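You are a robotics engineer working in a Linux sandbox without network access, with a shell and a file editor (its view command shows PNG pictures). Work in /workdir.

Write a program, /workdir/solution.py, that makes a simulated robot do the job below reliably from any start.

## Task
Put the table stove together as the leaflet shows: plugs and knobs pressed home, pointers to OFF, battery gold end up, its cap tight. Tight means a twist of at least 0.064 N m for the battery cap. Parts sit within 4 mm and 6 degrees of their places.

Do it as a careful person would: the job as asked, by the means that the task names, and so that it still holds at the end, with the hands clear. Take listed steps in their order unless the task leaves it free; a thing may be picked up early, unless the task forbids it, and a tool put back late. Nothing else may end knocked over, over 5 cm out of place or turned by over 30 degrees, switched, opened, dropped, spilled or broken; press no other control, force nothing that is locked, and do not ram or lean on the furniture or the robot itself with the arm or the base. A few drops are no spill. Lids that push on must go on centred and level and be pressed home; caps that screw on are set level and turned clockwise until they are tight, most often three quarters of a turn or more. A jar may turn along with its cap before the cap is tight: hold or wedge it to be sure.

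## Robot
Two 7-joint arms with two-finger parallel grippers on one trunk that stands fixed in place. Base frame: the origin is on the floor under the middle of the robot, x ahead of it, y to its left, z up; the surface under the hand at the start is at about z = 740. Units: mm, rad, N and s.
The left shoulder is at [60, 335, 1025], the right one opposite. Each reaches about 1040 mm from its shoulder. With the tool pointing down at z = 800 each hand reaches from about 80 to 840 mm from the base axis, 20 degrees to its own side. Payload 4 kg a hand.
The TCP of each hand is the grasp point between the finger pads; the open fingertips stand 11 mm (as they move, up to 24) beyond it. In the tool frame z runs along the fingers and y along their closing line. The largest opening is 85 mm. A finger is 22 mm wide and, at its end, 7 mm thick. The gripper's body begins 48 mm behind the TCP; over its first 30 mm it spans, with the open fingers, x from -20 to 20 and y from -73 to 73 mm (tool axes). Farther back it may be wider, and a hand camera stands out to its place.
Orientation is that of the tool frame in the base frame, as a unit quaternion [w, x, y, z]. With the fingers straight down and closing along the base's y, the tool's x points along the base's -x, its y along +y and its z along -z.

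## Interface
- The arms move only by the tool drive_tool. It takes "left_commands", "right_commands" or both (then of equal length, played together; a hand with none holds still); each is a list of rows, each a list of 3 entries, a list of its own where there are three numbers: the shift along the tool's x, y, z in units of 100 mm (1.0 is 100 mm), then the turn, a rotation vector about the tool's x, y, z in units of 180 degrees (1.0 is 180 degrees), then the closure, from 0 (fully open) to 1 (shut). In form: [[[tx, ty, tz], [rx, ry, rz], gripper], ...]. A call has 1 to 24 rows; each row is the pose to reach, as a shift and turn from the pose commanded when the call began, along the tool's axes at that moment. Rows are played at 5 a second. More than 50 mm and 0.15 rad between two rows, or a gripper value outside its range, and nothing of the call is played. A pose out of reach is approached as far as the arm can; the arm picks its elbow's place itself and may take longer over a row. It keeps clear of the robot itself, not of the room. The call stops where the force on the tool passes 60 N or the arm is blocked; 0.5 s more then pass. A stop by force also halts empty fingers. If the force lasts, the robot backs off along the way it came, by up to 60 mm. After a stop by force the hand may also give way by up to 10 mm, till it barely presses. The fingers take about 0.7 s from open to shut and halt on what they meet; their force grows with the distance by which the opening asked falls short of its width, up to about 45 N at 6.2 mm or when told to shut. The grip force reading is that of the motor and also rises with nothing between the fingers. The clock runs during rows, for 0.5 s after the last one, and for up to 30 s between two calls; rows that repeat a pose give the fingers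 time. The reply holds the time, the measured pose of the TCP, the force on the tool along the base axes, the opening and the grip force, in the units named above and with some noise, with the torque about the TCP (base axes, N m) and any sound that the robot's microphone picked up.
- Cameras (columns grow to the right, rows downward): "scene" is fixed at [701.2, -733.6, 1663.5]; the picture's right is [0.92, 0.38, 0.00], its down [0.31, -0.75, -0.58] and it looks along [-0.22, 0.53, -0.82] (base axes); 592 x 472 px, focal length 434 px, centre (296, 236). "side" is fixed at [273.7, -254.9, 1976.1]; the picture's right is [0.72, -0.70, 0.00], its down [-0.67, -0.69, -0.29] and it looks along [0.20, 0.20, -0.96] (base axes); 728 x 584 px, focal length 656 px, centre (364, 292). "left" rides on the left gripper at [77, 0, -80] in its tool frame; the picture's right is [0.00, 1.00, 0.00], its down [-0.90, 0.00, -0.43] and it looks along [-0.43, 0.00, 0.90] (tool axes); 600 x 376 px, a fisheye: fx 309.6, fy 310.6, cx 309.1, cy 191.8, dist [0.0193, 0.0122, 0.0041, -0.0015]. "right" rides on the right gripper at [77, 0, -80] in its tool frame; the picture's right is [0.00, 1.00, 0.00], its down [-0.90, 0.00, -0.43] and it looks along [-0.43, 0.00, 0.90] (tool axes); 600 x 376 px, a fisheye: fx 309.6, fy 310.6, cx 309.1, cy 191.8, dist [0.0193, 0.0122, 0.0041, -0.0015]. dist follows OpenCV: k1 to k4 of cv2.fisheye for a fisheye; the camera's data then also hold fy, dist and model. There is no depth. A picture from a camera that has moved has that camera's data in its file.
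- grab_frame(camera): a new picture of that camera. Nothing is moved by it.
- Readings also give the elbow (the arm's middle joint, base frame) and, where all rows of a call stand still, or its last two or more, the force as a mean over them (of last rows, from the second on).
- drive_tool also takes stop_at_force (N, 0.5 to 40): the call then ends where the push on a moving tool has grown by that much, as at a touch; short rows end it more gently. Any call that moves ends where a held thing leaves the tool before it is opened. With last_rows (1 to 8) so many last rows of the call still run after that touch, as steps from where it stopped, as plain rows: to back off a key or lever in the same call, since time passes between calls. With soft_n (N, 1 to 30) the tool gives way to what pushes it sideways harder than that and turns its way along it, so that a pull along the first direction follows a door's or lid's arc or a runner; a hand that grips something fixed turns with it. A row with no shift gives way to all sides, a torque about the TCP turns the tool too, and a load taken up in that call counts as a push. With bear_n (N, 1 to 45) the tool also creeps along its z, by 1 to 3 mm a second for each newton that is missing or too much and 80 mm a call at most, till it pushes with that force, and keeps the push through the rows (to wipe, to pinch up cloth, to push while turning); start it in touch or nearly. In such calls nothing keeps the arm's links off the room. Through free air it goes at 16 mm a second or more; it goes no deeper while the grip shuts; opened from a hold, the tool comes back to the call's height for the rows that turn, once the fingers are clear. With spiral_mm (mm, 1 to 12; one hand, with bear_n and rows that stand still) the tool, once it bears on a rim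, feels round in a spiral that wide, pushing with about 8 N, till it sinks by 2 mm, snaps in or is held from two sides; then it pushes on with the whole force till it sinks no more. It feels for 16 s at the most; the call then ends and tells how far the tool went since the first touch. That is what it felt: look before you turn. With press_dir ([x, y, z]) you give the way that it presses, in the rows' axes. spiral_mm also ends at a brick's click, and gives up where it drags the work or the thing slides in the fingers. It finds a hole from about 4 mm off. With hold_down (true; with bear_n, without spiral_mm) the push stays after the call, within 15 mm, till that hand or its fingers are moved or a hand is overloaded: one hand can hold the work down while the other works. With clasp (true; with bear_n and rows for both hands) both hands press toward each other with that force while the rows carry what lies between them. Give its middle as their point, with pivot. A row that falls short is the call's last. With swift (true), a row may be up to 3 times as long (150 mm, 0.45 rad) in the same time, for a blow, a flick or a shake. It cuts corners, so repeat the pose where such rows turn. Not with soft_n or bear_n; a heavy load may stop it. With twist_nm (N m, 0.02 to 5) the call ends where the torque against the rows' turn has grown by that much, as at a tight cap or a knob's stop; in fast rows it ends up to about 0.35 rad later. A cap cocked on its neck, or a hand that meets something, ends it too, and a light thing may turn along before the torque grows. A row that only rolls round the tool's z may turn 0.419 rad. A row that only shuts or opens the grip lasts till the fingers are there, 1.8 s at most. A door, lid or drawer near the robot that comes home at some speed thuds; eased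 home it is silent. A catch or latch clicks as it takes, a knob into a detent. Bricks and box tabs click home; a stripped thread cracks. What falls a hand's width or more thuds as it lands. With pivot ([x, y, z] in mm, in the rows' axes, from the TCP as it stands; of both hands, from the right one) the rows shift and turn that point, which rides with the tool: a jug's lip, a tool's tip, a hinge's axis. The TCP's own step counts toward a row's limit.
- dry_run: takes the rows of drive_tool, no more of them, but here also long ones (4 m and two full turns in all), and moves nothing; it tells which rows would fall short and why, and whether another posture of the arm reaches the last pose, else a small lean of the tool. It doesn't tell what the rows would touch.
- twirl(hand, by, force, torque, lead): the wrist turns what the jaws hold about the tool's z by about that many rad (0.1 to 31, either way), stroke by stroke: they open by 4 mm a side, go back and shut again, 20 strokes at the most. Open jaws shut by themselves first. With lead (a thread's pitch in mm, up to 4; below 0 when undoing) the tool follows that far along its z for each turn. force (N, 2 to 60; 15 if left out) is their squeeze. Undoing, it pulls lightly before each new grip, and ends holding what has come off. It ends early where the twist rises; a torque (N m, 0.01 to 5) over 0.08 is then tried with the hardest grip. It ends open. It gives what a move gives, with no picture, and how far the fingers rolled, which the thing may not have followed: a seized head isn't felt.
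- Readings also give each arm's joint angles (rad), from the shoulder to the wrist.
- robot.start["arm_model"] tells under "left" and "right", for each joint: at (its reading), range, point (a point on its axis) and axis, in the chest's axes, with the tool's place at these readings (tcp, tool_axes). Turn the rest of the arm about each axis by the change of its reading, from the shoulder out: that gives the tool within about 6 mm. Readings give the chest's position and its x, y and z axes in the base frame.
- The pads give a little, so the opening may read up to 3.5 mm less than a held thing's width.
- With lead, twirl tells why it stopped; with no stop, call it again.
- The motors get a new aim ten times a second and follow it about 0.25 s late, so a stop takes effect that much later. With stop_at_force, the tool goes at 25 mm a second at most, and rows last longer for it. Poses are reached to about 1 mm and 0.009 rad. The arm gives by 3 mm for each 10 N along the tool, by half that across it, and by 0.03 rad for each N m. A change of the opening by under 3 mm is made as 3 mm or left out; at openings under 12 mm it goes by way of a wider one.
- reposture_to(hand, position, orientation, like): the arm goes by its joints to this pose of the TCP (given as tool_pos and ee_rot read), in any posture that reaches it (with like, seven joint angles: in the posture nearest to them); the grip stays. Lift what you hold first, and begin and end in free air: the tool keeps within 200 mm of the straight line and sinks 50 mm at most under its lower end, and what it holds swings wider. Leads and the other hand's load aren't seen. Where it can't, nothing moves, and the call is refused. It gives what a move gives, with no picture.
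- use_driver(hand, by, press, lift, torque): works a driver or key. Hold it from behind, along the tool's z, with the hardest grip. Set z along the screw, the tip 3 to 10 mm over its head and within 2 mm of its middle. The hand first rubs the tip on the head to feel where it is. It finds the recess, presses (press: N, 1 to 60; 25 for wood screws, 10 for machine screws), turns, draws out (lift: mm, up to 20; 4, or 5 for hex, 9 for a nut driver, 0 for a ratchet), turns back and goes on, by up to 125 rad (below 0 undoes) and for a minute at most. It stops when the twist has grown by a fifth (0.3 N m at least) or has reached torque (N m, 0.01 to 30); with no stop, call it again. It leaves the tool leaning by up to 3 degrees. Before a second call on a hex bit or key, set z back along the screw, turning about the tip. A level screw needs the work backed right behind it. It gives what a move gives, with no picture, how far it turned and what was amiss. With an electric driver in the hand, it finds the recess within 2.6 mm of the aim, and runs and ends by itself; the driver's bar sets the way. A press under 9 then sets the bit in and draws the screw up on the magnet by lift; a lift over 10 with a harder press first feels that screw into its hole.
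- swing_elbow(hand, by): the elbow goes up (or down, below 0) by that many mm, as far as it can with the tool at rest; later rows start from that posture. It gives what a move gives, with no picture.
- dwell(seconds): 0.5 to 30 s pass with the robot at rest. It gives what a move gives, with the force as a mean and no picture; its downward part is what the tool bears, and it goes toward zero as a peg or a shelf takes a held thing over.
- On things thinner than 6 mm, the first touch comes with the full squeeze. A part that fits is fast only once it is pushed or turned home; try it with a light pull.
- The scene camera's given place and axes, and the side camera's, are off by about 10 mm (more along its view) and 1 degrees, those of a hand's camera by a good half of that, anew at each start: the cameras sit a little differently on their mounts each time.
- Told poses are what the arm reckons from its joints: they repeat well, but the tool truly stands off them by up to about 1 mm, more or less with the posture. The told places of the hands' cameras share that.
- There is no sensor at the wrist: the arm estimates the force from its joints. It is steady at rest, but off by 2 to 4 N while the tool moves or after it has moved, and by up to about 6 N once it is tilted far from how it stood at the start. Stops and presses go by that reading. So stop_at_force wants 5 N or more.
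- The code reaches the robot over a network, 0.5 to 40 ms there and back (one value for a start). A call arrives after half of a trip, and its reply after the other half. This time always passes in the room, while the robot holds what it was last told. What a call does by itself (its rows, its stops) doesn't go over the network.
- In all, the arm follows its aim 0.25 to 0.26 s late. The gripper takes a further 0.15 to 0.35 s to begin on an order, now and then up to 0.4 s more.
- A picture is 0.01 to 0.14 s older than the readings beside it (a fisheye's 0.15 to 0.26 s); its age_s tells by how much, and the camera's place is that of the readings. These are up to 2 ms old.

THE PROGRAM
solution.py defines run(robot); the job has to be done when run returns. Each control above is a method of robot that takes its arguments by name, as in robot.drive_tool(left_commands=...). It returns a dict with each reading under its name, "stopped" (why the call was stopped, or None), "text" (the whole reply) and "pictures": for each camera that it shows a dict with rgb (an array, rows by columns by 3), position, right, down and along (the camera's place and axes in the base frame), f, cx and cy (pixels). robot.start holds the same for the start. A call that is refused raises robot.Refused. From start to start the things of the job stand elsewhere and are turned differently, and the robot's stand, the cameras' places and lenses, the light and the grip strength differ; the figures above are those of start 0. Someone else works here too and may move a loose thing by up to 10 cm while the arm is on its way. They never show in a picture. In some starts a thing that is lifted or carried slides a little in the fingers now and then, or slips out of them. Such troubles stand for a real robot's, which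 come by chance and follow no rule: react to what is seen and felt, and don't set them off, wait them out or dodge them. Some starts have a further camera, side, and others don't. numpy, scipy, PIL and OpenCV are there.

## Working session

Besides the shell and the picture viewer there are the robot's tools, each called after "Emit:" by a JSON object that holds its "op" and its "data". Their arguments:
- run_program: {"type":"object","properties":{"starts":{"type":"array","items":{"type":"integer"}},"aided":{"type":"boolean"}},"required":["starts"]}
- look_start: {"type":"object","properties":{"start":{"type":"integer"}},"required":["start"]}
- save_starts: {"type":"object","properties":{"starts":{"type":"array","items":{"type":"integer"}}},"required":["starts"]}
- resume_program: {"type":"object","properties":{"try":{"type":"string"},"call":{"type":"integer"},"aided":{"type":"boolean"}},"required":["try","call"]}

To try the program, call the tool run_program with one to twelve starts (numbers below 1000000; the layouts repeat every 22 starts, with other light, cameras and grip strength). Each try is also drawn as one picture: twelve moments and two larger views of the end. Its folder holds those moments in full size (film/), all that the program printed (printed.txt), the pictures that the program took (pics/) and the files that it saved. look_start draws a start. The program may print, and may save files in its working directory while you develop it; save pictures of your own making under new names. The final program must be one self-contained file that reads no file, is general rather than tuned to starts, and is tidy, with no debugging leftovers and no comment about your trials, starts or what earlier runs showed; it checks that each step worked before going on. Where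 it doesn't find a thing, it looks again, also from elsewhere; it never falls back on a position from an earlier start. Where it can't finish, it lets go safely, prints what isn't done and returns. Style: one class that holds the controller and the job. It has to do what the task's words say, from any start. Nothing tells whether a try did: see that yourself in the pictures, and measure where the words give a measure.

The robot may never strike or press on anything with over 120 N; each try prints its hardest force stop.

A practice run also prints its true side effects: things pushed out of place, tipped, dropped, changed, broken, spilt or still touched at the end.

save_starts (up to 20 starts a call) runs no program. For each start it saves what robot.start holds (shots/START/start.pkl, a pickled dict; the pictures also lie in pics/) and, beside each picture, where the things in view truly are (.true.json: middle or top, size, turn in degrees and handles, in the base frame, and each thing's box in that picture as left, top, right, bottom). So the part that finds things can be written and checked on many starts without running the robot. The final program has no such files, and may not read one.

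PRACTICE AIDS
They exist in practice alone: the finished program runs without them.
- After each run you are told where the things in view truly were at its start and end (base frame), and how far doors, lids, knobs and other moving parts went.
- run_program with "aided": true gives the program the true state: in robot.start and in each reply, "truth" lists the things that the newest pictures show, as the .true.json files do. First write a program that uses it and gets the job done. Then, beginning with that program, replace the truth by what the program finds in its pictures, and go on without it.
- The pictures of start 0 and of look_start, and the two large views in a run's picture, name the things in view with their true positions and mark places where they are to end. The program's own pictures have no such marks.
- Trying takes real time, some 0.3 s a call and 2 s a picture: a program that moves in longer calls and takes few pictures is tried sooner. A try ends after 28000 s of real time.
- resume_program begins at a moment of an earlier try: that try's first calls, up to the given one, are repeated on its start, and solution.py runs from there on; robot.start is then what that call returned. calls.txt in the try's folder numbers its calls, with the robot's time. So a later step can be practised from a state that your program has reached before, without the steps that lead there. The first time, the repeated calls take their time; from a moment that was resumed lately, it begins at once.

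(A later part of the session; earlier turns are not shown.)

```bash
cd /workdir; cat src/g_ctrl.py src/h_rescue.py
```

```text
# ---------------------------------------------------------------- the robot at work

# Poses of the left hand (x, y, z, heading, lean); the right hand's are their mirror images.
PARK = (330, 580, 1070, -1.57, 0.0)
MEETING = np.array([540.0, 0.0, 990.0])
SURVEY = [(380, 480, 1040, -1.57, 0.25), (680, 480, 1030, -1.57, 0.25), (700, 130, 1020, -0.5, 0.4),
          (520, 110, 1000, 0.9, 0.3), (560, 110, 990, -2.7, 0.25), (370, 150, 1040, -1.57, 0.25)]


class StoveFitter:
    def __init__(self, robot):
        self.robot, self.reading = robot, robot.start
        self.arms = {hand: Record(opening=85.0) for hand in SIDE}
        for self.hand in SIDE:
            self.take_stock()
        self.levers, self.mounts = {}, {hand: np.zeros(6) for hand in SIDE}
        self.first_views = self.table_tones = self.stove = self.table = self.ground = None
        self.things, self.slots, self.fallen, self.missed = [], PLUGS_IN_BLOCK, set(), []
        self.held, self.snapped = None, False

    # ------------------------------------------------------------ moving the working hand

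    @property
    def arm(self):
        return self.arms[self.hand]

    def read(self, name):
        return np.array(self.reading[f"{self.hand}_{name}"], float)

    def measured_axes(self):
        return Rotation.from_quat(np.roll(self.read("ee_rot"), -1)).as_matrix()

    def take_stock(self):
        """Takes the measured pose for the commanded one, which rows are counted from."""
        arm = self.arm
        arm.tcp, arm.axes = self.read("tool_pos"), self.measured_axes()
        arm.fixes, arm.turn_fixes = np.ones(3), 1
        arm.turn = turn_of(arm.axes)
        joint = -SIDE[self.hand] * self.read("joint angles")[6]
        arm.twist = joint + wrap(arm.turn[0] - heading(wrist_from_shoulder(self.hand, arm.tcp, arm.turn)) - joint)

    def is_at(self, tcp, turn, turned=0.06):
        return np.linalg.norm(self.read("tool_pos") - tcp) < 5 and np.allclose(self.arm.axes, tool_axes(turn), atol=turned)

    def drive(self, rows, **options):
        closure = float(np.clip(1 - self.arm.opening / 85, 0, 1))
        rows = [[(shift / 100).tolist(), (spin / np.pi).tolist(), closure] for shift, spin in rows]
        self.reading = self.robot.drive_tool(**{f"{self.hand}_commands": rows}, **options)
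        sounds = self.reading["text"].partition("heard:")[2]
        self.snapped = self.snapped or "snap" in sounds or "click" in sounds

    def stay(self, count, **options):
        self.drive([np.zeros((2, 3))] * count, **options)

    def jaws_to(self, opening):
        self.arm.opening = opening
        self.stay(2)
        return float(self.read("gripper_width"))

    def follow(self, poses, **options):
        """Plays poses (TCP, turn, twist) and keeps track of the commanded pose."""
        arm = self.arm
        for chunk in (poses[i:i + 24] for i in range(0, len(poses), 24)):
            self.drive([((tcp - arm.tcp) @ arm.axes, Rotation.from_matrix(arm.axes.T @ tool_axes(turn)).as_rotvec())
                        for tcp, turn, _ in chunk], **options)
            arm.tcp, arm.turn, arm.twist = chunk[-1]
            arm.axes, error = tool_axes(arm.turn), self.read("tool_pos") - arm.tcp
            if "out of reach" in self.reading["text"]:
                self.take_stock()
                if not self.is_at(*chunk[-1][:2], turned=0.012):
                    return
            elif self.reading["stopped"] and options and np.hypot(*error[:2]) < 3:
                arm.tcp, arm.fixes[2] = arm.tcp + error * UP, 0
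            elif self.reading["stopped"]:
                self.take_stock()
            elif np.linalg.norm(self.read("force")) < 5 and not options:
                if np.linalg.norm(error[arm.fixes > 0]) > 3:
                    arm.fixes, arm.turn_fixes = np.zeros(3), 0
                arm.fixes, arm.turn_fixes = np.minimum(arm.fixes + 1, 6), min(arm.turn_fixes + 1, 20)
                spin = Rotation.from_matrix(arm.axes.T @ self.measured_axes()).as_rotvec()
                arm.tcp = arm.tcp + error / arm.fixes
                arm.axes = arm.axes @ Rotation.from_rotvec(spin / arm.turn_fixes).as_matrix()
            if self.reading["stopped"]:
                return

    def path(self, stops, stride):
        """Poses along straight lines through stops (TCP, turn); the wrist turns the way round that it can."""
        poses = [(self.arm.tcp, self.arm.turn, self.arm.twist)]
        for tcp, turn in stops:
            tcp0, turn0, twist0 = poses[-1]
            toward0, toward = [heading(wrist_from_shoulder(self.hand, *pose)) for pose in ((tcp0, turn0), (tcp, turn))]
            twist, change = wrap(turn[0] - toward), turn - turn0
            if abs(wrap(change[0])) < 0.01:
                twist = twist0 + wrap(twist - twist0)
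            change[0] = twist - twist0 + wrap(toward - toward0)
            change[0] += wrap(turn[0] - turn0[0] - change[0])
            count = int(max(np.linalg.norm(tcp - tcp0) / stride, np.linalg.norm(change) / 0.125)) + 1
            poses += [(tcp0 + (tcp - tcp0) * share, turn0 + change * share, twist0 + (twist - twist0) * share)
                      for share in np.r_[np.arange(1, count + 1) / count, 1]]
        return poses[1:]

    def move(self, *stops, stride=40, settle=0):
        poses = self.path(stops, stride)
        self.follow(poses + poses[-1:] * settle)
        if self.reading["stopped"]:
            raise RuntimeError(f"the {self.hand} hand was stopped: {self.reading['stopped']}")

    def rise(self, by, stride=15):
        self.move((self.arm.tcp + by * UP, self.arm.turn), stride=stride)

    def lower(self, tcp, stride=2.5, force=6):
        """Goes straight down to a place, or to a touch; tells how far above the place the hand then is."""
        self.follow(self.path([(tcp, self.arm.turn)], stride), stop_at_force=force)
        return self.read("tool_pos")[2] - tcp[2]

    def tallest(self):
        return max([thing.pose[2] + KINDS[thing.name].height for thing in self.things if thing.mounted] + [TOP + 40])

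    def travel(self, tcp, turn):
        """Goes to a pose with the hand and its load over everything on the table, and comes to rest."""
        safe, here = self.tallest() + 15 + (self.held.grip.offset[2] if self.held else 25), self.arm.tcp
        stops = [(np.r_[here[:2], safe], self.arm.turn)] if here[2] < safe - 3 else []
        if tcp[2] < safe - 3:
            stops.append((np.r_[tcp[:2], safe], turn))
        self.move(*stops, (tcp, turn), settle=2)

    def go_to_post(self, post):
        x, y, z, bearing, lean = post
        self.travel(np.array([x, y * SIDE[self.hand], z], float), np.array([bearing * SIDE[self.hand], lean, 0]))

    def unwind(self):
        """Brings the arm back if its shoulder or wrist has gone over, where their joints soon run out."""
        joints = self.read("joint angles")
        if min(joints[[1, 5]]) < 0 or max(np.abs(joints[[0, 4]])) > 2.3:
            self.go_to_post(PARK)
            with suppress(self.robot.Refused):
                self.reading = self.robot.reposture_to(hand=self.hand, position=self.read("tool_pos").tolist(),
                                                       orientation=[0, 0.5 ** 0.5, -SIDE[self.hand] * 0.5 ** 0.5, 0],
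                                                       like=[0.0, 0.5, 0.0, 1.5, 0.0, 1.2, 2.3])
            self.take_stock()

    def use(self, hand):
        """Only one hand is over the table at a time."""
        if hand != self.hand:
            self.go_to_post(PARK)
            self.hand = hand
        self.unwind()

    # ------------------------------------------------------------ looking

    def picture(self):
        picture = self.robot.grab_frame(camera=self.hand)["pictures"][self.hand]
        tcp = self.read("tool_pos")
        lever = self.levers.setdefault(self.hand, camera_axes(picture) @ (picture["position"] - tcp))
        return make_view(picture, self.hand, tcp, self.measured_axes(), float(self.read("gripper_width")), lever)

    def corrected(self, view):
        return mask_fingers(mounted(view, self.mounts[view.hand]))

    def without_stove(self, view):
        return masked(view, [placed(slab(*zip(-STOVE_HALF, STOVE_HALF), (TABLE - TOP, 0), 65), self.stove)])

    def heights(self, *left_out):
        return height_map(self.ground, self.stove, [thing for thing in self.things
                                                    if not any(thing is other for other in left_out)])

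    def clear_height(self, tcp, turn):
        """The TCP's height at which the hand is over all that is known on the table, and over any loose part."""
        heights = np.maximum(with_margins(self.heights())[-1], TOP)
        return min(tcp[2] + shortfall(heights, hand_points(self.arm.opening), tcp, turn) + 10, PARK[2])

    def look_at(self, target, turn, distance):
        """A view of a point from about that far, with the hand clear of everything."""
        axes = tool_axes(turn)
        places = [target - axes @ (CAMERA + [-slant * far, 0, far])
                  for far in np.linspace(distance, 150, 4) for slant in (0.22, 0.35, 0.5, 0.7)]
        tcp = next((place for place in places if strain(self.hand, place, turn) < np.inf), places[0])
        tcp[2] = max(tcp[2], self.clear_height(tcp, turn))
        if np.hypot(*(tcp - self.arm.tcp)[:2]) < 90 and tcp[2] > self.arm.tcp[2] and np.allclose(axes, self.arm.axes, atol=0.1):
            self.move((np.r_[self.arm.tcp[:2], tcp[2]], turn), (tcp, turn), stride=25, settle=2)
        else:
            self.travel(tcp, turn)
        return self.corrected(self.picture())

    def tour(self, shift=(0, 0, 0, 0, 0)):
        """Views of the whole table from both hands."""
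        views = []
        for hand in sorted(SIDE, key=lambda name: name != self.hand):
            self.use(hand)
            self.arm.opening = 85
            for post in SURVEY:
                self.go_to_post(np.add(post, shift))
                views.append(self.picture())
        return views

    def on_stove(self, place):
        return np.r_[placed(place, self.stove), self.stove[3]]

    def stove_is_at(self, pose):
        """Moves the stove, and all that is mounted on it, in the robot's picture of the table."""
        for thing in self.things:
            if thing.mounted:
                place = (thing.pose - self.stove)[:3] @ about_z(self.stove[3])
                thing.pose = np.r_[placed(place, pose), pose[3]]
        self.stove = pose

    def survey(self):
        self.use("left")
        for shift in (0, 0, 0, 0, 0), (-30, 30, 40, 0.3, 0):
            views = self.tour(shift)
            self.table_tones = {hand: table_tone([view for view in views if view.hand == hand]) for hand in SIDE}
            grey = mosaic(views, TOP, self.table_tones)["grey"]
            stove, score = find_rectangle(grey, STOVE_HALF, TOP, np.arange(-0.45, 0.46, 0.03))
            if score > 0.35:
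                break
        else:
            raise RuntimeError("the stove was not found")
        self.mounts, self.stove = calibrate(views, stove)
        self.things = [thing_at(name, self.on_stove([x, y, 0]), mounted=True) for name, x, y in FITTINGS]
        views = self.first_views = [self.corrected(view) for view in views]
        grey = mosaic([self.without_stove(view) for view in views], TABLE, self.table_tones)["grey"]
        table = table_top(grey)
        self.ground = np.maximum(leaflet_heights(grey, self.stove), wall_heights(table))
        self.table = table & (self.ground == TABLE)
        self.take_in(views)

    def missing(self, besides=()):
        needed = Counter(["block"] + [step.name for step in LEAFLET])
        return list((needed - Counter(thing.name for thing in self.things) - Counter(besides)).elements())

    def take_in(self, views):
        """Adds the missing things that these views show on the table, but none that may lie any way up."""
        allowed = self.table & ~near_stove(self.stove, 5)
        loose = [thing for thing in self.things if not thing.mounted]
        names = [name for name in self.missing(self.fallen) if KINDS[name].look]
        self.things += find_things([self.without_stove(view) for view in views], self.table_tones, names, loose, allowed)
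        self.fill_block()

    def fill_block(self):
        """Places the plugs that are still in the block by the block's pose."""
        self.things = [thing for thing in self.things if not thing.slot]
        self.things += [thing_at("spark plug", np.r_[placed(slot, block.pose), 0.0], slot=slot)
                        for block in self.loose("block") for slot in self.slots]

    def out_of_block(self, part):
        self.slots, part.slot = [slot for slot in self.slots if slot != part.slot], None

    def loose(self, name):
        return [thing for thing in self.things if thing.name == name and not thing.mounted]

    def mounted_at(self, seat, name):
        return min((thing for thing in self.things if thing.name == name and thing.mounted),
                   key=lambda thing: np.hypot(*(thing.pose - seat)[:2]))

    def forget(self, *gone):
        self.things = [thing for thing in self.things if not any(thing is other for other in gone)]
        self.fill_block()

    def search(self, name, near):
        """Looks for a thing from above where it was last, then over the whole table."""
        wanted = "block" if name == "spark plug" and self.slots else name
        if near is not None:
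            self.take_in([self.look_at(np.r_[near[:2], TABLE], self.arm.turn, 380)])
        for shift in (0, 0, 0, 0, 0), (-30, 40, -30, 0.3, 0):
            if wanted in self.missing():
                views = [self.corrected(view) for view in self.tour(shift)]
                self.forget(*[thing for thing in self.things if thing.pose[2] == TABLE and KINDS[thing.name].look])
                self.take_in(views)
                if wanted == name and name in self.missing():
                    self.rescue(name, views, near)
            if self.loose(name):
                return
        raise LookupError(f"no {name} was found")

    # ------------------------------------------------------------ getting a fallen part back

    def look_round(self, target, far):
        """Views of a place from three sides, as far as these can be reached."""
        heights, points, options = np.maximum(with_margins(self.heights())[-1], TOP), hand_points(85), []
        sights = far * np.array([[-0.1, 0.55, 1], [-0.75, 0, 1], [-0.1, -0.55, 1]]) + CAMERA
        for turn in box_points(ALL_ROUND, [-0.2, 0, 0.2, 0.45, 0.7], [0]):
            posts = target - sights @ tool_axes(turn).T
            lifts = np.maximum([shortfall(heights, points, tcp, turn) + 10 for tcp in posts], 0)
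            posts[:, 2] += lifts
            for hand in SIDE:
                costs = np.minimum([strain(hand, tcp, turn) for tcp in posts] + (lifts / 60) ** 2, 9)
                options.append((costs.sum() + 4 * abs(turn[1] - 0.2) + (hand != self.hand), hand, turn, posts[costs < 9]))
        _, hand, turn, posts = min(options, key=lambda option: option[0])
        self.use(hand)
        self.arm.opening, views = 85, []
        for tcp in posts:
            self.travel(tcp, turn)
            views.append(self.corrected(self.picture()))
        return views

    def for_fallen(self, views, name):
        """The views without known parts that could be taken for this one.
        The stove's top is half free: it hides only what is lower."""
        twins = [placed(hull(thing.name), thing.pose) for thing in self.things
                 if thing.name == name or not thing.mounted and abs(KINDS[thing.name].radius - KINDS[name].radius) < 3]
        tiles = [placed(box_points([x, x + 65], [y, y + 46], [0]), self.stove)
                 for x in np.arange(-STOVE_HALF[0], STOVE_HALF[0], 65) for y in np.arange(-STOVE_HALF[1], STOVE_HALF[1], 46)]
        return [masked(Record(**{**vars(view), "free": (view.free + masked(view, tiles).free) / 2}), twins)
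                for view in views]

    def bounds(self):
        least = self.heights()
        for block in self.loose("block"):
            holes = placed(PLUGS_IN_BLOCK, block.pose)
            least[cells(holes)] = holes[:, 2]
        return cv2.erode(least, np.ones((7, 7))), self.heights()

    def look_closely(self, name, places):
        """How a part lies at the first of these places that clearly shows it, else at the likeliest; or None."""
        best = none = Record(score=0.55)
        for place in places:
            views = self.for_fallen(self.look_round(place, max(140, 2.6 * KINDS[name].radius)), name)
            if len(views) > 1:
                best = max(best, make_out(views, name, self.bounds(), place), key=lambda part: part.score)
            if best.score > 0.68:
                break
        return None if best is none else best

    def rescue(self, name, views, near):
        """Looks for a part that may lie any way up, and stands it up in the open if it has to."""
        self.fallen.add(name)
        now, then = self.for_fallen(views, name), self.for_fallen(self.first_views, name)
        part = self.look_closely(name, likely_places(now, then, name, self.bounds(), self.table, near))
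        for _ in range(4):
            if not part or part.upright and plan_grip(part, part.pose, [self.heights()], self.hand).cost < BLOCKED:
                break
            part = self.look_closely(name, [self.stand_up(part)])
        if part and part.upright:
            self.fallen.remove(name)
            slots = [slot for block in self.loose("block") for slot in PLUGS_IN_BLOCK
                     if name == "spark plug" and np.linalg.norm(placed(slot, block.pose) - part.foot) < 6]
            self.slots = list(dict.fromkeys(slots + self.slots))
            self.fill_block()
            if not slots:
                self.things.insert(0, thing_at(name, part.pose))

    def stand_up(self, part):
        """Takes a fallen part and sets it down on a free spot, right side up if it can; tells where it then is."""
        plan = plan_rescue(part, self.heights(), self.missed)
        if plan.cost == np.inf:
            raise RuntimeError(f"the fallen {part.name} is out of reach")
        self.use(plan.hand)
        self.arm.opening, above = plan.opening, plan.tcp + 25 * plan.away
        self.travel(np.r_[above[:2], max(above[2] + 30, self.clear_height(above, plan.turn))], plan.turn)
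        if self.lower(above, stride=5, force=8) < 3:
            self.lower(plan.tcp - UP, stride=4, force=8)
        if not self.is_at(plan.tcp, plan.turn) or abs(self.jaws_to(0) - plan.grip.width) > 3:
            self.missed.append(plan)
            self.free_hand()
            return part.foot + BODIES[part.name].middle * part.axes[:, 2]
        self.bound_for_table(part.name, plan.down)
        self.move((above, plan.turn), stride=8)
        self.rise(self.tallest() - TABLE)
        if plan.handed:
            self.hand_over(part.name, plan.grip)
        spot = self.held.part.pose[:3]
        self.free_hand()
        return spot + BODIES[part.name].middle * UP

    def bound_for_table(self, name, grip):
        """Notes that the working hand holds a part that is to be set down on a free spot."""
        heights = self.heights()
        spot, points = free_spot(self.hand, name, heights, self.table), hand_points(grip.width + 9)
        _, grip.take = best_stance(self.hand, grip, spot, ALL_ROUND, with_margins(heights), points)
        self.held = Record(part=thing_at(name, np.r_[spot, 0]), grip=grip)

    def hand_over(self, name, grip):
        """The other hand takes the held part by its top, if it can, and is then the working hand."""
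        def way_in(tcp, turn):
            return [(tcp + [0, 190 * SIDE[self.hand], 0], turn * [1, 0, 0]), (tcp - 70 * tool_axes(turn)[:, 2], turn)]

        giver, taker = sorted(SIDE, key=lambda hand: hand != self.hand)
        giving, taking = meeting(giver, grip.lean[0])
        by_top, opening, taken = round_grip(name, BODIES[name].cylinders[0][2] - 2, 0), min(grip.width + 16, 85), False
        self.move(*way_in(MEETING, giving), (MEETING, giving), settle=3)
        if not self.is_at(MEETING, giving):
            return
        tcp = self.read("tool_pos") + self.measured_axes() @ tool_axes((0, *grip.lean)).T @ (by_top.offset - grip.offset)
        try:
            self.hand = taker
            self.unwind()
            self.arm.opening = opening
            self.move(*way_in(tcp, taking), settle=3)
            if self.is_at(*way_in(tcp, taking)[1]):
                self.lower(tcp, stride=5, force=10)
                taken = self.is_at(tcp, taking) and abs(self.jaws_to(0) - grip.width) < 3
        finally:
            self.hand = giver if taken else taker
            self.jaws_to(opening)
            self.move(*way_in(self.arm.tcp, self.arm.turn)[::-1], stride=25)
            self.go_to_post(PARK)
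            self.hand = taker if taken else giver
        if taken:
            self.bound_for_table(name, by_top)
        self.move(way_in(self.arm.tcp, self.arm.turn)[0])
```

```bash
cd /workdir; cat src/i_job.py; cat src/b_geo.py
```

```text
    def find_stove_again(self):
        """Looks at the whole stove from high up, in case it has been moved."""
        views = []
        for y in (-100, 100):
            view = self.look_at(np.r_[self.stove[0], y + 60 * SIDE[self.hand], TOP], self.arm.turn, 330)
            views.append(self.without_load(view))
        grey = mosaic(views, TOP, self.table_tones)["grey"]
        pose, _ = find_rectangle(grey, STOVE_HALF, TOP, self.stove[3] + np.arange(-0.45, 0.46, 0.03))
        pose, score = max((fit(view, stove_outline, pose, (0, 1, 3), (12, 6, 3, 2)) for view in views), key=lambda r: r[1])
        if score > 0.25:
            self.stove_is_at(pose)

    # ------------------------------------------------------------ taking a part

    def approach(self, step, failed):
        """Brings a hand over a part for this step and measures the part there; gives it and the grip for it."""
        name, near = step.name, None
        for _ in range(6):
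            if near is not None or not self.loose(name):
                self.search(name, near)
            seat, parts = self.on_stove(step.place), self.loose(name)
            part = parts[0] if name == "spark plug" else max(parts, key=lambda thing: thing.pose[1] * step.place[1])
            below = [thing for thing in self.things
                     if thing.mounted and np.hypot(*(thing.pose - seat)[:2]) < 5 and not KINDS[thing.name].hole]
            seat[2] = max(seat[2], step.entry - KINDS[name].tips)
            grip = plan_grip(part, seat, [self.heights(part), self.heights(part, *below)], self.hand, failed)
            if grip.cost == np.inf:
                raise RuntimeError(f"the {name} is out of reach")
            self.use(grip.hand)
            self.arm.opening = max(jaws(name)[0], 30)
            sign = self.loose("block")[0] if part.slot else part
            shape, before = KINDS[sign.name], sign.pose
            view = self.look_at(before[:3] + 10 * UP, stance(grip, before, grip.take)[1], max(165, 3 * shape.radius))
            sign.pose, score = locate(view, shape.outline, before, shape.period)
            near = None if score > 0.45 else before
            if not faces_right_way(view, name, sign.pose):
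                sign.pose[3] += np.pi
            elif near is None and np.linalg.norm((sign.pose - before) * [1, 1, 0, 25]) < 6:
                if sign is part:
                    grip.take += sign.pose[3] - before[3]
                else:
                    self.fill_block()
                    part = self.loose(name)[0]
                if self.still_there(sign, part, grip):
                    return part, grip
                near = before
            if near is not None:
                self.forget(sign)
        raise RuntimeError(f"the {name} could not be made out")

    def still_there(self, sign, part, grip):
        """A last look, at the part or at what it stands in, with the fingertips just over it."""
        tcp, turn = stance(grip, part.pose, grip.take)
        high = max(self.arm.tcp[2], self.clear_height(tcp, turn))
        self.move((np.r_[self.arm.tcp[:2], high], self.arm.turn), (np.r_[tcp[:2], high], turn), stride=25)
        self.arm.opening = jaws(part.name)[0]
        self.lower(tcp + (KINDS[part.name].height - KINDS[part.name].tips + 5) * UP, stride=5, force=8)
        self.move((self.arm.tcp, turn))
        pose, score = locate(self.corrected(self.picture()), KINDS[sign.name].outline, sign.pose, reaches=(4, 2))
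        return score > 0.3 and np.linalg.norm(pose - sign.pose) < 3.5

    def take(self, part, grip):
        tcp, _ = stance(grip, part.pose, grip.take)
        self.arm.opening = jaws(part.name)[0]
        short = self.lower(tcp, stride=5, force=8)
        if short > 3:
            raise RuntimeError(f"the fingers met something {short:.0f} mm above their place on the {part.name}")
        width = self.jaws_to(0)
        if abs(width - KINDS[part.name].width) > 3:
            raise RuntimeError(f"the jaws shut to {width:.1f} mm on the {part.name}")
        grip.offset = grip.offset + (self.read("tool_pos") - tcp) * UP
        self.held, self.snapped = Record(part=part, grip=grip), False
        self.rise(24, stride=8)

    def holding(self):
        return self.held is not None and abs(self.read("gripper_width") - self.held.grip.width) < 3

    def in_hand(self):
        """Where the held part is if it has not slid, with the yaw of its seat."""
        return np.r_[self.read("tool_pos") - about_z(self.arm.turn[0]) @ self.held.grip.offset, self.stove[3]]

    def without_load(self, view):
        if self.held is None or KINDS[self.held.part.name].hole:
            return view
        return masked(view, [placed(hull(self.held.part.name), self.in_hand())])

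    # ------------------------------------------------------------ mounting it

    def aim(self, step):
        """Carries the part beside its seat, looks at both, and gives the TCP and turn that put it home."""
        shape, grip = KINDS[step.name], self.held.grip
        for first in True, False:
            seat = self.on_stove(step.place)
            tcp, turn = stance(grip, seat, grip.leave)
            back = 0 if shape.hole else 32 + 0.6 * shape.radius + 30 * np.sin(turn[1])
            self.travel(tcp + (self.tallest() + 15 - seat[2]) * UP - back * level(turn[0]), turn)
            if not self.holding():
                raise RuntimeError(f"the {step.name} slipped out of the fingers")
            view = self.corrected(self.picture())
            base = self.mounted_at(seat, step.onto)
            pose, score = locate(self.without_load(view), KINDS[step.onto].outline, base.pose)
            offset = (pose - base.pose) * (score > 0.35)
            if score > 0.35 or not first:
                break
            self.find_stove_again()
        if base.pose[2] == TOP or np.linalg.norm(offset) > 5:   # parts higher up have play of their own
            self.stove_is_at(self.stove + offset)
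        elif shape.hole:
            offset /= 2
        return stance(grip, seat + offset - self.held_offset(view), grip.leave)

    def held_offset(self, view):
        """How far the held part is seen to have slid from its place in the hand; small amounts are doubted."""
        name, expected = self.held.part.name, self.in_hand()
        expected[:3] += 1.3 * unit(expected[:3] - view.place)       # it looks a little farther off than it is
        pose, _ = locate(view, KINDS[name].outline, expected)
        free = (0, 1) if name == "drip tray" else (0, 1, 2)
        pose, score = fit(view, unsigned(KINDS[name].outline), pose, free, (4, 3, 2, 2, 2))
        offset = (pose - expected)[:3] @ about_z(self.arm.turn[0])
        doubt = np.array({"drip tray": (2, 3, 1), "spark plug": (12, 12, 12)}.get(name, (1.2, 9, 1.5)))
        return np.r_[about_z(self.arm.turn[0]) @ (offset ** 3 / (offset ** 2 + doubt ** 2)), 0] * (score > 0.35)

    def seat(self, step):
        """Lowers the part onto its seat, and feels for the way in if it lands on the rim."""
        depth = step.entry - TOP - step.place[2]
        enough = depth - min(0.55 * depth, 13)
        for _ in range(3):
            home, turn = self.aim(step)
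            start = home + (depth + (36 if KINDS[step.name].hole else 10)) * UP
            self.move((np.r_[home[:2], self.arm.tcp[2]], turn), (start, turn), stride=20)
            self.lower(home - 6 * UP)
            on_rim = self.read("tool_pos")[2] - home[2] > enough
            if self.holding() and on_rim:
                self.stay(3, bear_n=8, spiral_mm=4)
                self.take_stock()
            if not self.holding():
                raise RuntimeError(f"the {step.name} slipped out of the fingers")
            if self.read("tool_pos")[2] - home[2] <= enough:
                if on_rim and KINDS[step.onto].look:        # feeling about drags a loose base aside: ease it back
                    self.move((self.arm.tcp + (home - self.arm.tcp) * [0.5, 0.5, 0], turn), settle=1)
                return
        raise RuntimeError(f"the {step.name} did not go onto its seat")

    def let_go(self):
        name, width, self.held = self.held.part.name, self.held.grip.width, None
        self.jaws_to(max(jaws(name)[1], width + 8))
        self.rise(KINDS[name].height - KINDS[name].tips + 12, stride=10)

    def over(self, part, opening, tips):
        """Brings the upright hand over a mounted part; gives the TCP that has the fingertips at that height on it."""
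        grip = Record(lean=(0, 0), offset=(tips + fingertip(opening)) * UP)
        layers, points = with_margins(self.heights(part)), hand_points(opening)
        cost, bearing = best_stance(self.hand, grip, part.pose, self.arm.turn[:1], layers, points)
        if cost > 1.5:
            options = [(*best_stance(hand, grip, part.pose, ALL_ROUND, layers, points), hand) for hand in SIDE]
            _, bearing, hand = min(options, key=lambda option: option[0] + (option[2] != self.hand))
            self.use(hand)
        tcp, turn = stance(grip, part.pose, bearing)
        above = tcp + (KINDS[part.name].height - tips + 14) * UP
        self.arm.opening = opening
        if cost > 1.5:
            self.travel(above, turn)
        else:
            self.move((above, turn), settle=3)
        return tcp

    def push_down(self):
        """Pushes harder step by step until something snaps, giving way sideways so that the stove stays put."""
        sag = -0.2 * level(heading(self.arm.tcp - SHOULDER[self.hand]))
        gone, force = np.zeros(3), np.zeros(3)
        while force[2] < 51 and gone[2] > -54 and not self.snapped:
            shift = 0.2 * force * [1, 1, 0] + 3 * (sag - UP)
            self.drive([(shift @ self.arm.axes, np.zeros(3))] * 3)
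            if self.reading["stopped"]:
                return self.take_stock()
            gone, force = gone + shift, self.read("force")
        self.drive([(-gone @ self.arm.axes * k / 4, np.zeros(3)) for k in range(1, 5)])

    def pinch_pin(self, plug):
        """Shuts the jaws on a plug's pin, so that they can push on its shoulder without sliding off."""
        self.lower(self.over(plug, 16, 47.5), stride=4)
        for _ in range(4):
            width = self.jaws_to(0)
            if 0.7 < width < 5:
                return
            self.jaws_to(16)
            self.rise(3 if width > 5 else -3)
        raise RuntimeError("the spark plug is not in its hole")

    def press(self, part):
        """Presses a plug or a knob home."""
        for _ in range(3):
            if self.snapped:
                return
            if part.name == "spark plug":
                self.pinch_pin(part)
                self.lower(self.arm.tcp - 8 * UP)
            elif not 4 < self.lower(self.over(part, 0, KINDS[part.name].height) - 8 * UP) < 14:
                raise RuntimeError(f"the {part.name} is not on its seat")
            self.push_down()
            self.jaws_to(16)
            self.rise(25)
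        if not self.snapped:
            print(f"A {part.name} was pressed hard but was not heard to snap home.")

    def tighten(self, cap):
        """Turns the battery cap clockwise until the wrist feels it tight, and feels that it has gone down."""
        for _ in range(3):
            self.lower(self.over(cap, 42, 5), stride=5, force=8)
            tight = any(self.twirl(by=24, torque=0.12, lead=2) for _ in range(3))
            self.rise(30)
            height = self.lower(self.over(cap, 0, KINDS[cap.name].height) - 14 * UP) - 14
            self.rise(20)
            if tight and height < -THREAD / 2:
                cap.pose[2] -= THREAD
                return
            if tight:                                   # cocked on its neck: undo it and start again
                self.lower(self.over(cap, 42, 5), stride=5, force=8)
                self.twirl(by=-4, lead=-2)
                self.rise(30)
        raise RuntimeError("the battery cap did not get tight")

    def twirl(self, **how):
        self.reading = self.robot.twirl(hand=self.hand, force=20, **how)
        tight = "torque" in (self.reading["stopped"] or "")
        self.take_stock()
        self.jaws_to(42)
        return tight

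    def is_seen(self, name, seat, enough=0.33):
        """Checks by sight, if need be from two sides, that a part is on its seat."""
        shape = KINDS[name]
        target = seat[:3] + shape.height * UP * (not shape.hole)
        for turn in self.arm.turn, np.array([self.arm.turn[0] - np.copysign(1.2, self.arm.twist), 0, 0]):
            view = self.look_at(target, turn, max(150, 3 * shape.radius))
            pose, score = fit(view, unsigned(shape.outline), seat, (0, 1, 3) if shape.period else (0, 1))
            in_place = np.linalg.norm((pose - seat)[:2]) < 4.8 and abs(pose[3] - seat[3]) < 0.1
            if score > enough and in_place and faces_right_way(view, name, pose):
                return True
        return False

    def mount(self, step):
        """One step of the leaflet, with fresh tries after a mishap."""
        failed, part = [], None
        for attempt in range(7):
            try:
                if not (attempt and self.recover(part, step, attempt > 1)):
                    part, grip = self.approach(step, failed)
                    failed.append(grip)
                    self.take(part, grip)
                    self.seat(step)
                    self.let_go()
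                self.out_of_block(part)
                part.pose, part.mounted = self.on_stove(step.place), True
                if part.name in ("spark plug", "knob"):
                    self.press(part)
                elif part.name == "battery cap":
                    self.tighten(part)
                if self.is_seen(part.name, part.pose):
                    return
                print(f"Mishap: the {part.name} is not seen on its seat.")
            except (RuntimeError, self.robot.Refused) as mishap:
                print(f"Mishap: {mishap}.")
        raise RuntimeError(f"the {step.name} could not be mounted")

    def recover(self, part, step, repeated):
        """Frees the hand after a mishap and finds out afresh how the part lies; tells whether it fell onto its seat."""
        dropped, seat = self.held is not None and not self.holding(), self.on_stove(step.place)
        near = self.in_hand() if dropped else part and part.pose
        self.free_hand()
        if dropped and np.hypot(*(near - seat)[:2]) < 8 and self.is_seen(part.name, seat, enough=0.5):
            return True
        if part and (dropped or repeated or not part.slot):
            self.out_of_block(part)
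            self.forget(part)
            if part.name in self.missing():
                self.rescue(part.name, [self.corrected(view) for view in self.tour()], near)
        return False

    def free_hand(self):
        """Sets a held part down at its place on the table, and lifts the empty hand."""
        if self.holding():
            tcp, turn = stance(self.held.grip, self.held.part.pose, self.held.grip.take)
            self.travel(tcp + 25 * UP, turn)
            self.lower(tcp - 40 * UP, force=5)
            self.let_go()
        elif self.arm.opening == 0:
            self.jaws_to(min(self.read("gripper_width") + 10, 85))
        self.held = None
        self.rise(max(self.clear_height(self.arm.tcp, self.arm.turn) - self.arm.tcp[2], 5))

    def centre(self, step):
        """A pan rest stands loose: if it is seen off the middle of its burner, it is drawn back there."""
        seat = self.on_stove(step.place)
        rest, cap = self.mounted_at(seat, step.name), self.mounted_at(seat, step.onto)
        grip = plan_grip(rest, seat, [self.heights(rest)], self.hand)
        self.use(grip.hand)
        self.arm.opening = opening = jaws(rest.name)[0]
        for _ in range(3):
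            view = self.look_at(seat[:3], stance(grip, seat, grip.take)[1], 250)
            pose, score = locate(view, rest_outline, seat, with_yaw=True)
            off = (pose - seat - (locate(view, KINDS[cap.name].outline, cap.pose)[0] - cap.pose) / 2)[:3]
            if score < 0.45 or np.linalg.norm(off) < 2.2:
                return
            tcp, turn = stance(grip, pose, grip.take + pose[3] - seat[3])
            self.travel(tcp + 25 * UP, turn)
            if self.lower(tcp, stride=5, force=8) < 3 and abs(self.jaws_to(0) - grip.width) < 3:
                self.move((tcp - off + UP, turn), settle=1)
            self.jaws_to(opening)

    def assemble(self):
        steps = list(LEAFLET)
        try:
            self.survey()
            while steps:
                self.mount(steps[0])
                steps.pop(0)
            for step in LEAFLET:
                if step.name == "pan rest":
                    self.centre(step)
            print("The stove is put together.")
        except (RuntimeError, LookupError, self.robot.Refused) as mishap:
            print(f"Stopped, since {mishap}. Not done: {', '.join(step.name for step in steps)}.")
            with suppress(RuntimeError, self.robot.Refused):
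                self.free_hand()
        with suppress(RuntimeError, self.robot.Refused):
            self.go_to_post(PARK)


def run(robot):
    StoveFitter(robot).assemble()

# ---------------------------------------------------------------- geometry

def wrap(angle, period=2 * np.pi):
    return (angle + period / 2) % period - period / 2


def heading(vector):
    return np.arctan2(vector[1], vector[0])


def unit(vector):
    return vector / (np.linalg.norm(vector, axis=-1, keepdims=True) + 1e-9)


def level(angle):
    """The level unit vector(s) of that heading."""
    return np.stack([np.cos(angle), np.sin(angle), np.zeros_like(angle)], -1)


def about_z(angle):
    c, s = np.cos(angle), np.sin(angle)
    return np.array([[c, -s, 0], [s, c, 0], [0, 0, 1]])


def placed(points, pose):
    """Points of a thing's own frame, when it stands at pose (x, y, z of its foot, yaw)."""
    return np.asarray(points, float) @ about_z(pose[3]).T + pose[:3]


def tool_axes(turn):
    """Tool axes for (heading of the camera's side, lean toward that side, lean across it)."""
    down = about_z(turn[0]) * [1, -1, -1]
    return down @ Rotation.from_rotvec([turn[2], turn[1], 0]).as_matrix()


def turn_of(axes):
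    """The heading and leans that give these tool axes."""
    _, _, z, w = Rotation.from_matrix(axes * [1, -1, -1]).as_quat()
    bearing = wrap(2 * np.arctan2(z, w))
    roll, pitch, _ = Rotation.from_matrix(tool_axes((bearing, 0, 0)).T @ axes).as_rotvec()
    return np.array([bearing, pitch, roll])


def fingertip(opening):
    """How far the fingertips stand beyond the TCP."""
    return np.sqrt(56.0 ** 2 - (opening / 2 - 6.5) ** 2) - 31.8


def solve(residuals, x, scale):
    """One Gauss-Newton step that gives little weight to residuals beyond scale."""
    r = residuals(x)
    jac = np.stack([(residuals(x + 1e-3 * e) - r) / 1e-3 for e in np.eye(len(x))], 1)
    step = np.zeros(len(x))
    for _ in range(8):
        weighted = jac.T / (1 + ((r + jac @ step) / scale) ** 2)
        step = -np.linalg.solve(weighted @ jac + 1e-2 * np.eye(len(x)), weighted @ r)
    return x + step


# ---------------------------------------------------------------- cameras

def camera_axes(picture):
    return np.array([picture["right"], picture["down"], picture["along"]], float)


def make_view(picture, hand, tcp, tool, opening, lever):
    """A hand camera's picture with its geometry and the part of it that the fingers leave free.
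    lever: from the TCP to the camera, in the camera's axes."""
    axes = camera_axes(picture)
    view = Record(hand=hand, tcp=tcp, tool=tool, opening=opening,
                  colour=cv2.GaussianBlur(picture["rgb"].astype(np.float32), (0, 0), 0.7) + 16,
                  focal=np.array([picture["f"], picture["fy"]]), centre=np.array([picture["cx"], picture["cy"]]),
                  dist=np.r_[np.array(picture["dist"])[::-1], 1.0], told_place=tcp + lever @ axes, told_axes=axes)
    return mask_fingers(mounted(view, np.zeros(6)), margin=12)


def mounted(view, mount, offset=0.0):
    """The view with its camera shifted (mm) and turned (0.01 rad) on its mount."""
    axes = Rotation.from_rotvec(mount[3:] / 100).as_matrix() @ view.told_axes
    return Record(**{**vars(view), "axes": axes, "place": view.told_place + mount[:3] @ view.told_axes + offset})


def project(view, points):
    local = (points - view.place) @ view.axes.T
    radius = np.hypot(local[..., 0], local[..., 1]) + 1e-9
    angle = np.minimum(np.arctan2(radius, local[..., 2]), 1.5)
    return view.centre + view.focal * local[..., :2] * (angle * np.polyval(view.dist, angle ** 2) / radius)[..., None]


def sample(image, pixels):
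    """Values of an image at a 2-D array of pixels; 0 outside it."""
    return cv2.remap(image, pixels.astype(np.float32), None, cv2.INTER_LINEAR)


def masked(view, solids):
    """The view without the pixels that these convex solids (arrays of corners) cover."""
    free = view.free.copy()
    for corners in solids:
        cv2.fillConvexPoly(free, cv2.convexHull(project(view, corners).astype(np.int32)), 0)
    return Record(**{**vars(view), "free": free})


def box_points(xs, ys, zs):
    return np.stack(np.meshgrid(xs, ys, zs), -1).reshape(-1, 3).astype(float)


def mask_fingers(view, margin=1.0):
    view.free = np.zeros(view.colour.shape[:2], np.float32)
    view.free[3:-3, 3:-3] = 1
    inner, tip = view.opening / 2 - margin, fingertip(view.opening) + margin
    finger = box_points([-11 - margin, 11 + margin], [inner, inner + 8 + 2 * margin], [tip - 45, tip])
    links = box_points([-16 - margin, 16 + margin], [inner, inner + 45], [-70, tip - 36])
    return masked(view, [solid * [1, side, 1] @ view.tool.T + view.tcp
                         for solid in (finger, links) for side in (1, -1)])


# ---------------------------------------------------------------- outlines
# An outline is an array of rows: point, tangent and tone. Seen from above, its inside is on the tangent's left.

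def edges(points, tangents, tone):
    return np.hstack(np.broadcast_arrays(points, tangents, np.array([tone])))


def line(start, end, tone, count=6):
    start, span = np.array(start, float), np.subtract(end, start)
    return edges(start + (np.arange(count)[:, None] + 0.5) / count * span, unit(span), tone)


def rectangle(x0, x1, y0, y1, z, tone, pitch=5.0):
    corners = np.array([[x0, y0, z], [x1, y0, z], [x1, y1, z], [x0, y1, z]])
    return np.vstack([line(a, b, tone, int(np.ceil(np.linalg.norm(b - a) / pitch)))
                      for a, b in zip(corners, np.roll(corners, -1, 0))])


def circle(radius, z, tone):
    """A level circle; with a negative radius it is a hole, and the tone lies round it."""
    angles = np.linspace(0, 2 * np.pi, int(20 + abs(radius) / 2), endpoint=False)
    return edges(abs(radius) * level(angles) + z * UP, np.sign(radius) * level(angles + np.pi / 2), tone)


def facing(rim, eye):
    """For each point of a circle, whether an upright wall there faces the eye."""
    return ((eye - rim[:, :3]) * np.cross(rim[:, 3:6], UP)).sum(1) > 0


def flanks(radius, z0, z1, tone, eye):
    """The two straight sides of an upright cylinder's silhouette."""
    away = np.hypot(eye[0], eye[1])
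    count = int((z1 - z0) * away / np.linalg.norm(eye) / 2) if away > radius else 0
    half = np.arccos(radius / max(away, radius))
    a, b = radius * level(heading(eye) + half), radius * level(heading(eye) - half)
    return np.vstack([line(a + z0 * UP, a + z1 * UP, tone, count), line(b + z1 * UP, b + z0 * UP, tone, count)])


def drum(radius, z0, z1, tone, eye):
    """The silhouette of an upright cylinder."""
    foot, top = circle(radius, z0, tone), circle(radius, z1, tone)
    return np.vstack([foot[facing(foot, eye)], top[~facing(top, eye)], flanks(radius, z0, z1, tone, eye)])


def moved(outline, pose):
    return np.hstack([placed(outline[:, :3], pose), outline[:, 3:6] @ about_z(pose[3]).T, outline[:, 6:]])


def seen_from(view, pose):
    """The camera's place in the frame of a thing at that pose."""
    return (view.place - pose[:3]) @ about_z(pose[3])


def match(view, outline, reach):
    """Looks across each outline point, reach pixels each way, for an edge of its tone."""
    pixels = project(view, outline[:, :3])
    along = project(view, outline[:, :3] + 0.1 * outline[:, 3:6]) - pixels
    inward = unit(along[:, ::-1] * [1, -1])
    steps = np.arange(-reach - 1.5, reach + 1.6, 0.5)
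    across = pixels[:, None] + inward[:, None] * steps[:, None]
    colour = sample(view.colour, across) + 1
    change = (colour[:, 4:] - colour[:, :-4]) / colour.mean(1, keepdims=True) @ TONES
    tone = outline[:, None, 6:]
    rise = np.where(tone.any(2), (change * tone).sum(2), np.linalg.norm(change * [1.5, 2.0, 0.0], axis=2))
    middle, steps = rise[:, 1:-1], steps[3:-3]
    peaks = np.clip(middle, 0, None) * (middle >= rise[:, :-2]) * (middle >= rise[:, 2:])
    rows, best = np.arange(len(pixels)), np.argmax(peaks * np.exp(-0.5 * (steps / reach) ** 2), 1)
    before, at, after = rise[rows, best], rise[rows, best + 1], rise[rows, best + 2]
    offset = steps[best] + 0.25 * np.clip((before - after) / (before - 2 * at + after - 1e-6), -1, 1)
    visible = sample(view.free, across).min(1) > 0.99
    return Record(pixels=pixels + inward * offset[:, None], inward=inward, offset=offset, visible=visible,
                  weight=visible * np.clip((peaks[rows, best] - 0.04) / 0.12, 0, 1))


def misfit(view, points, found):
    return found.weight * ((project(view, points) - found.pixels) * found.inward).sum(1)
```

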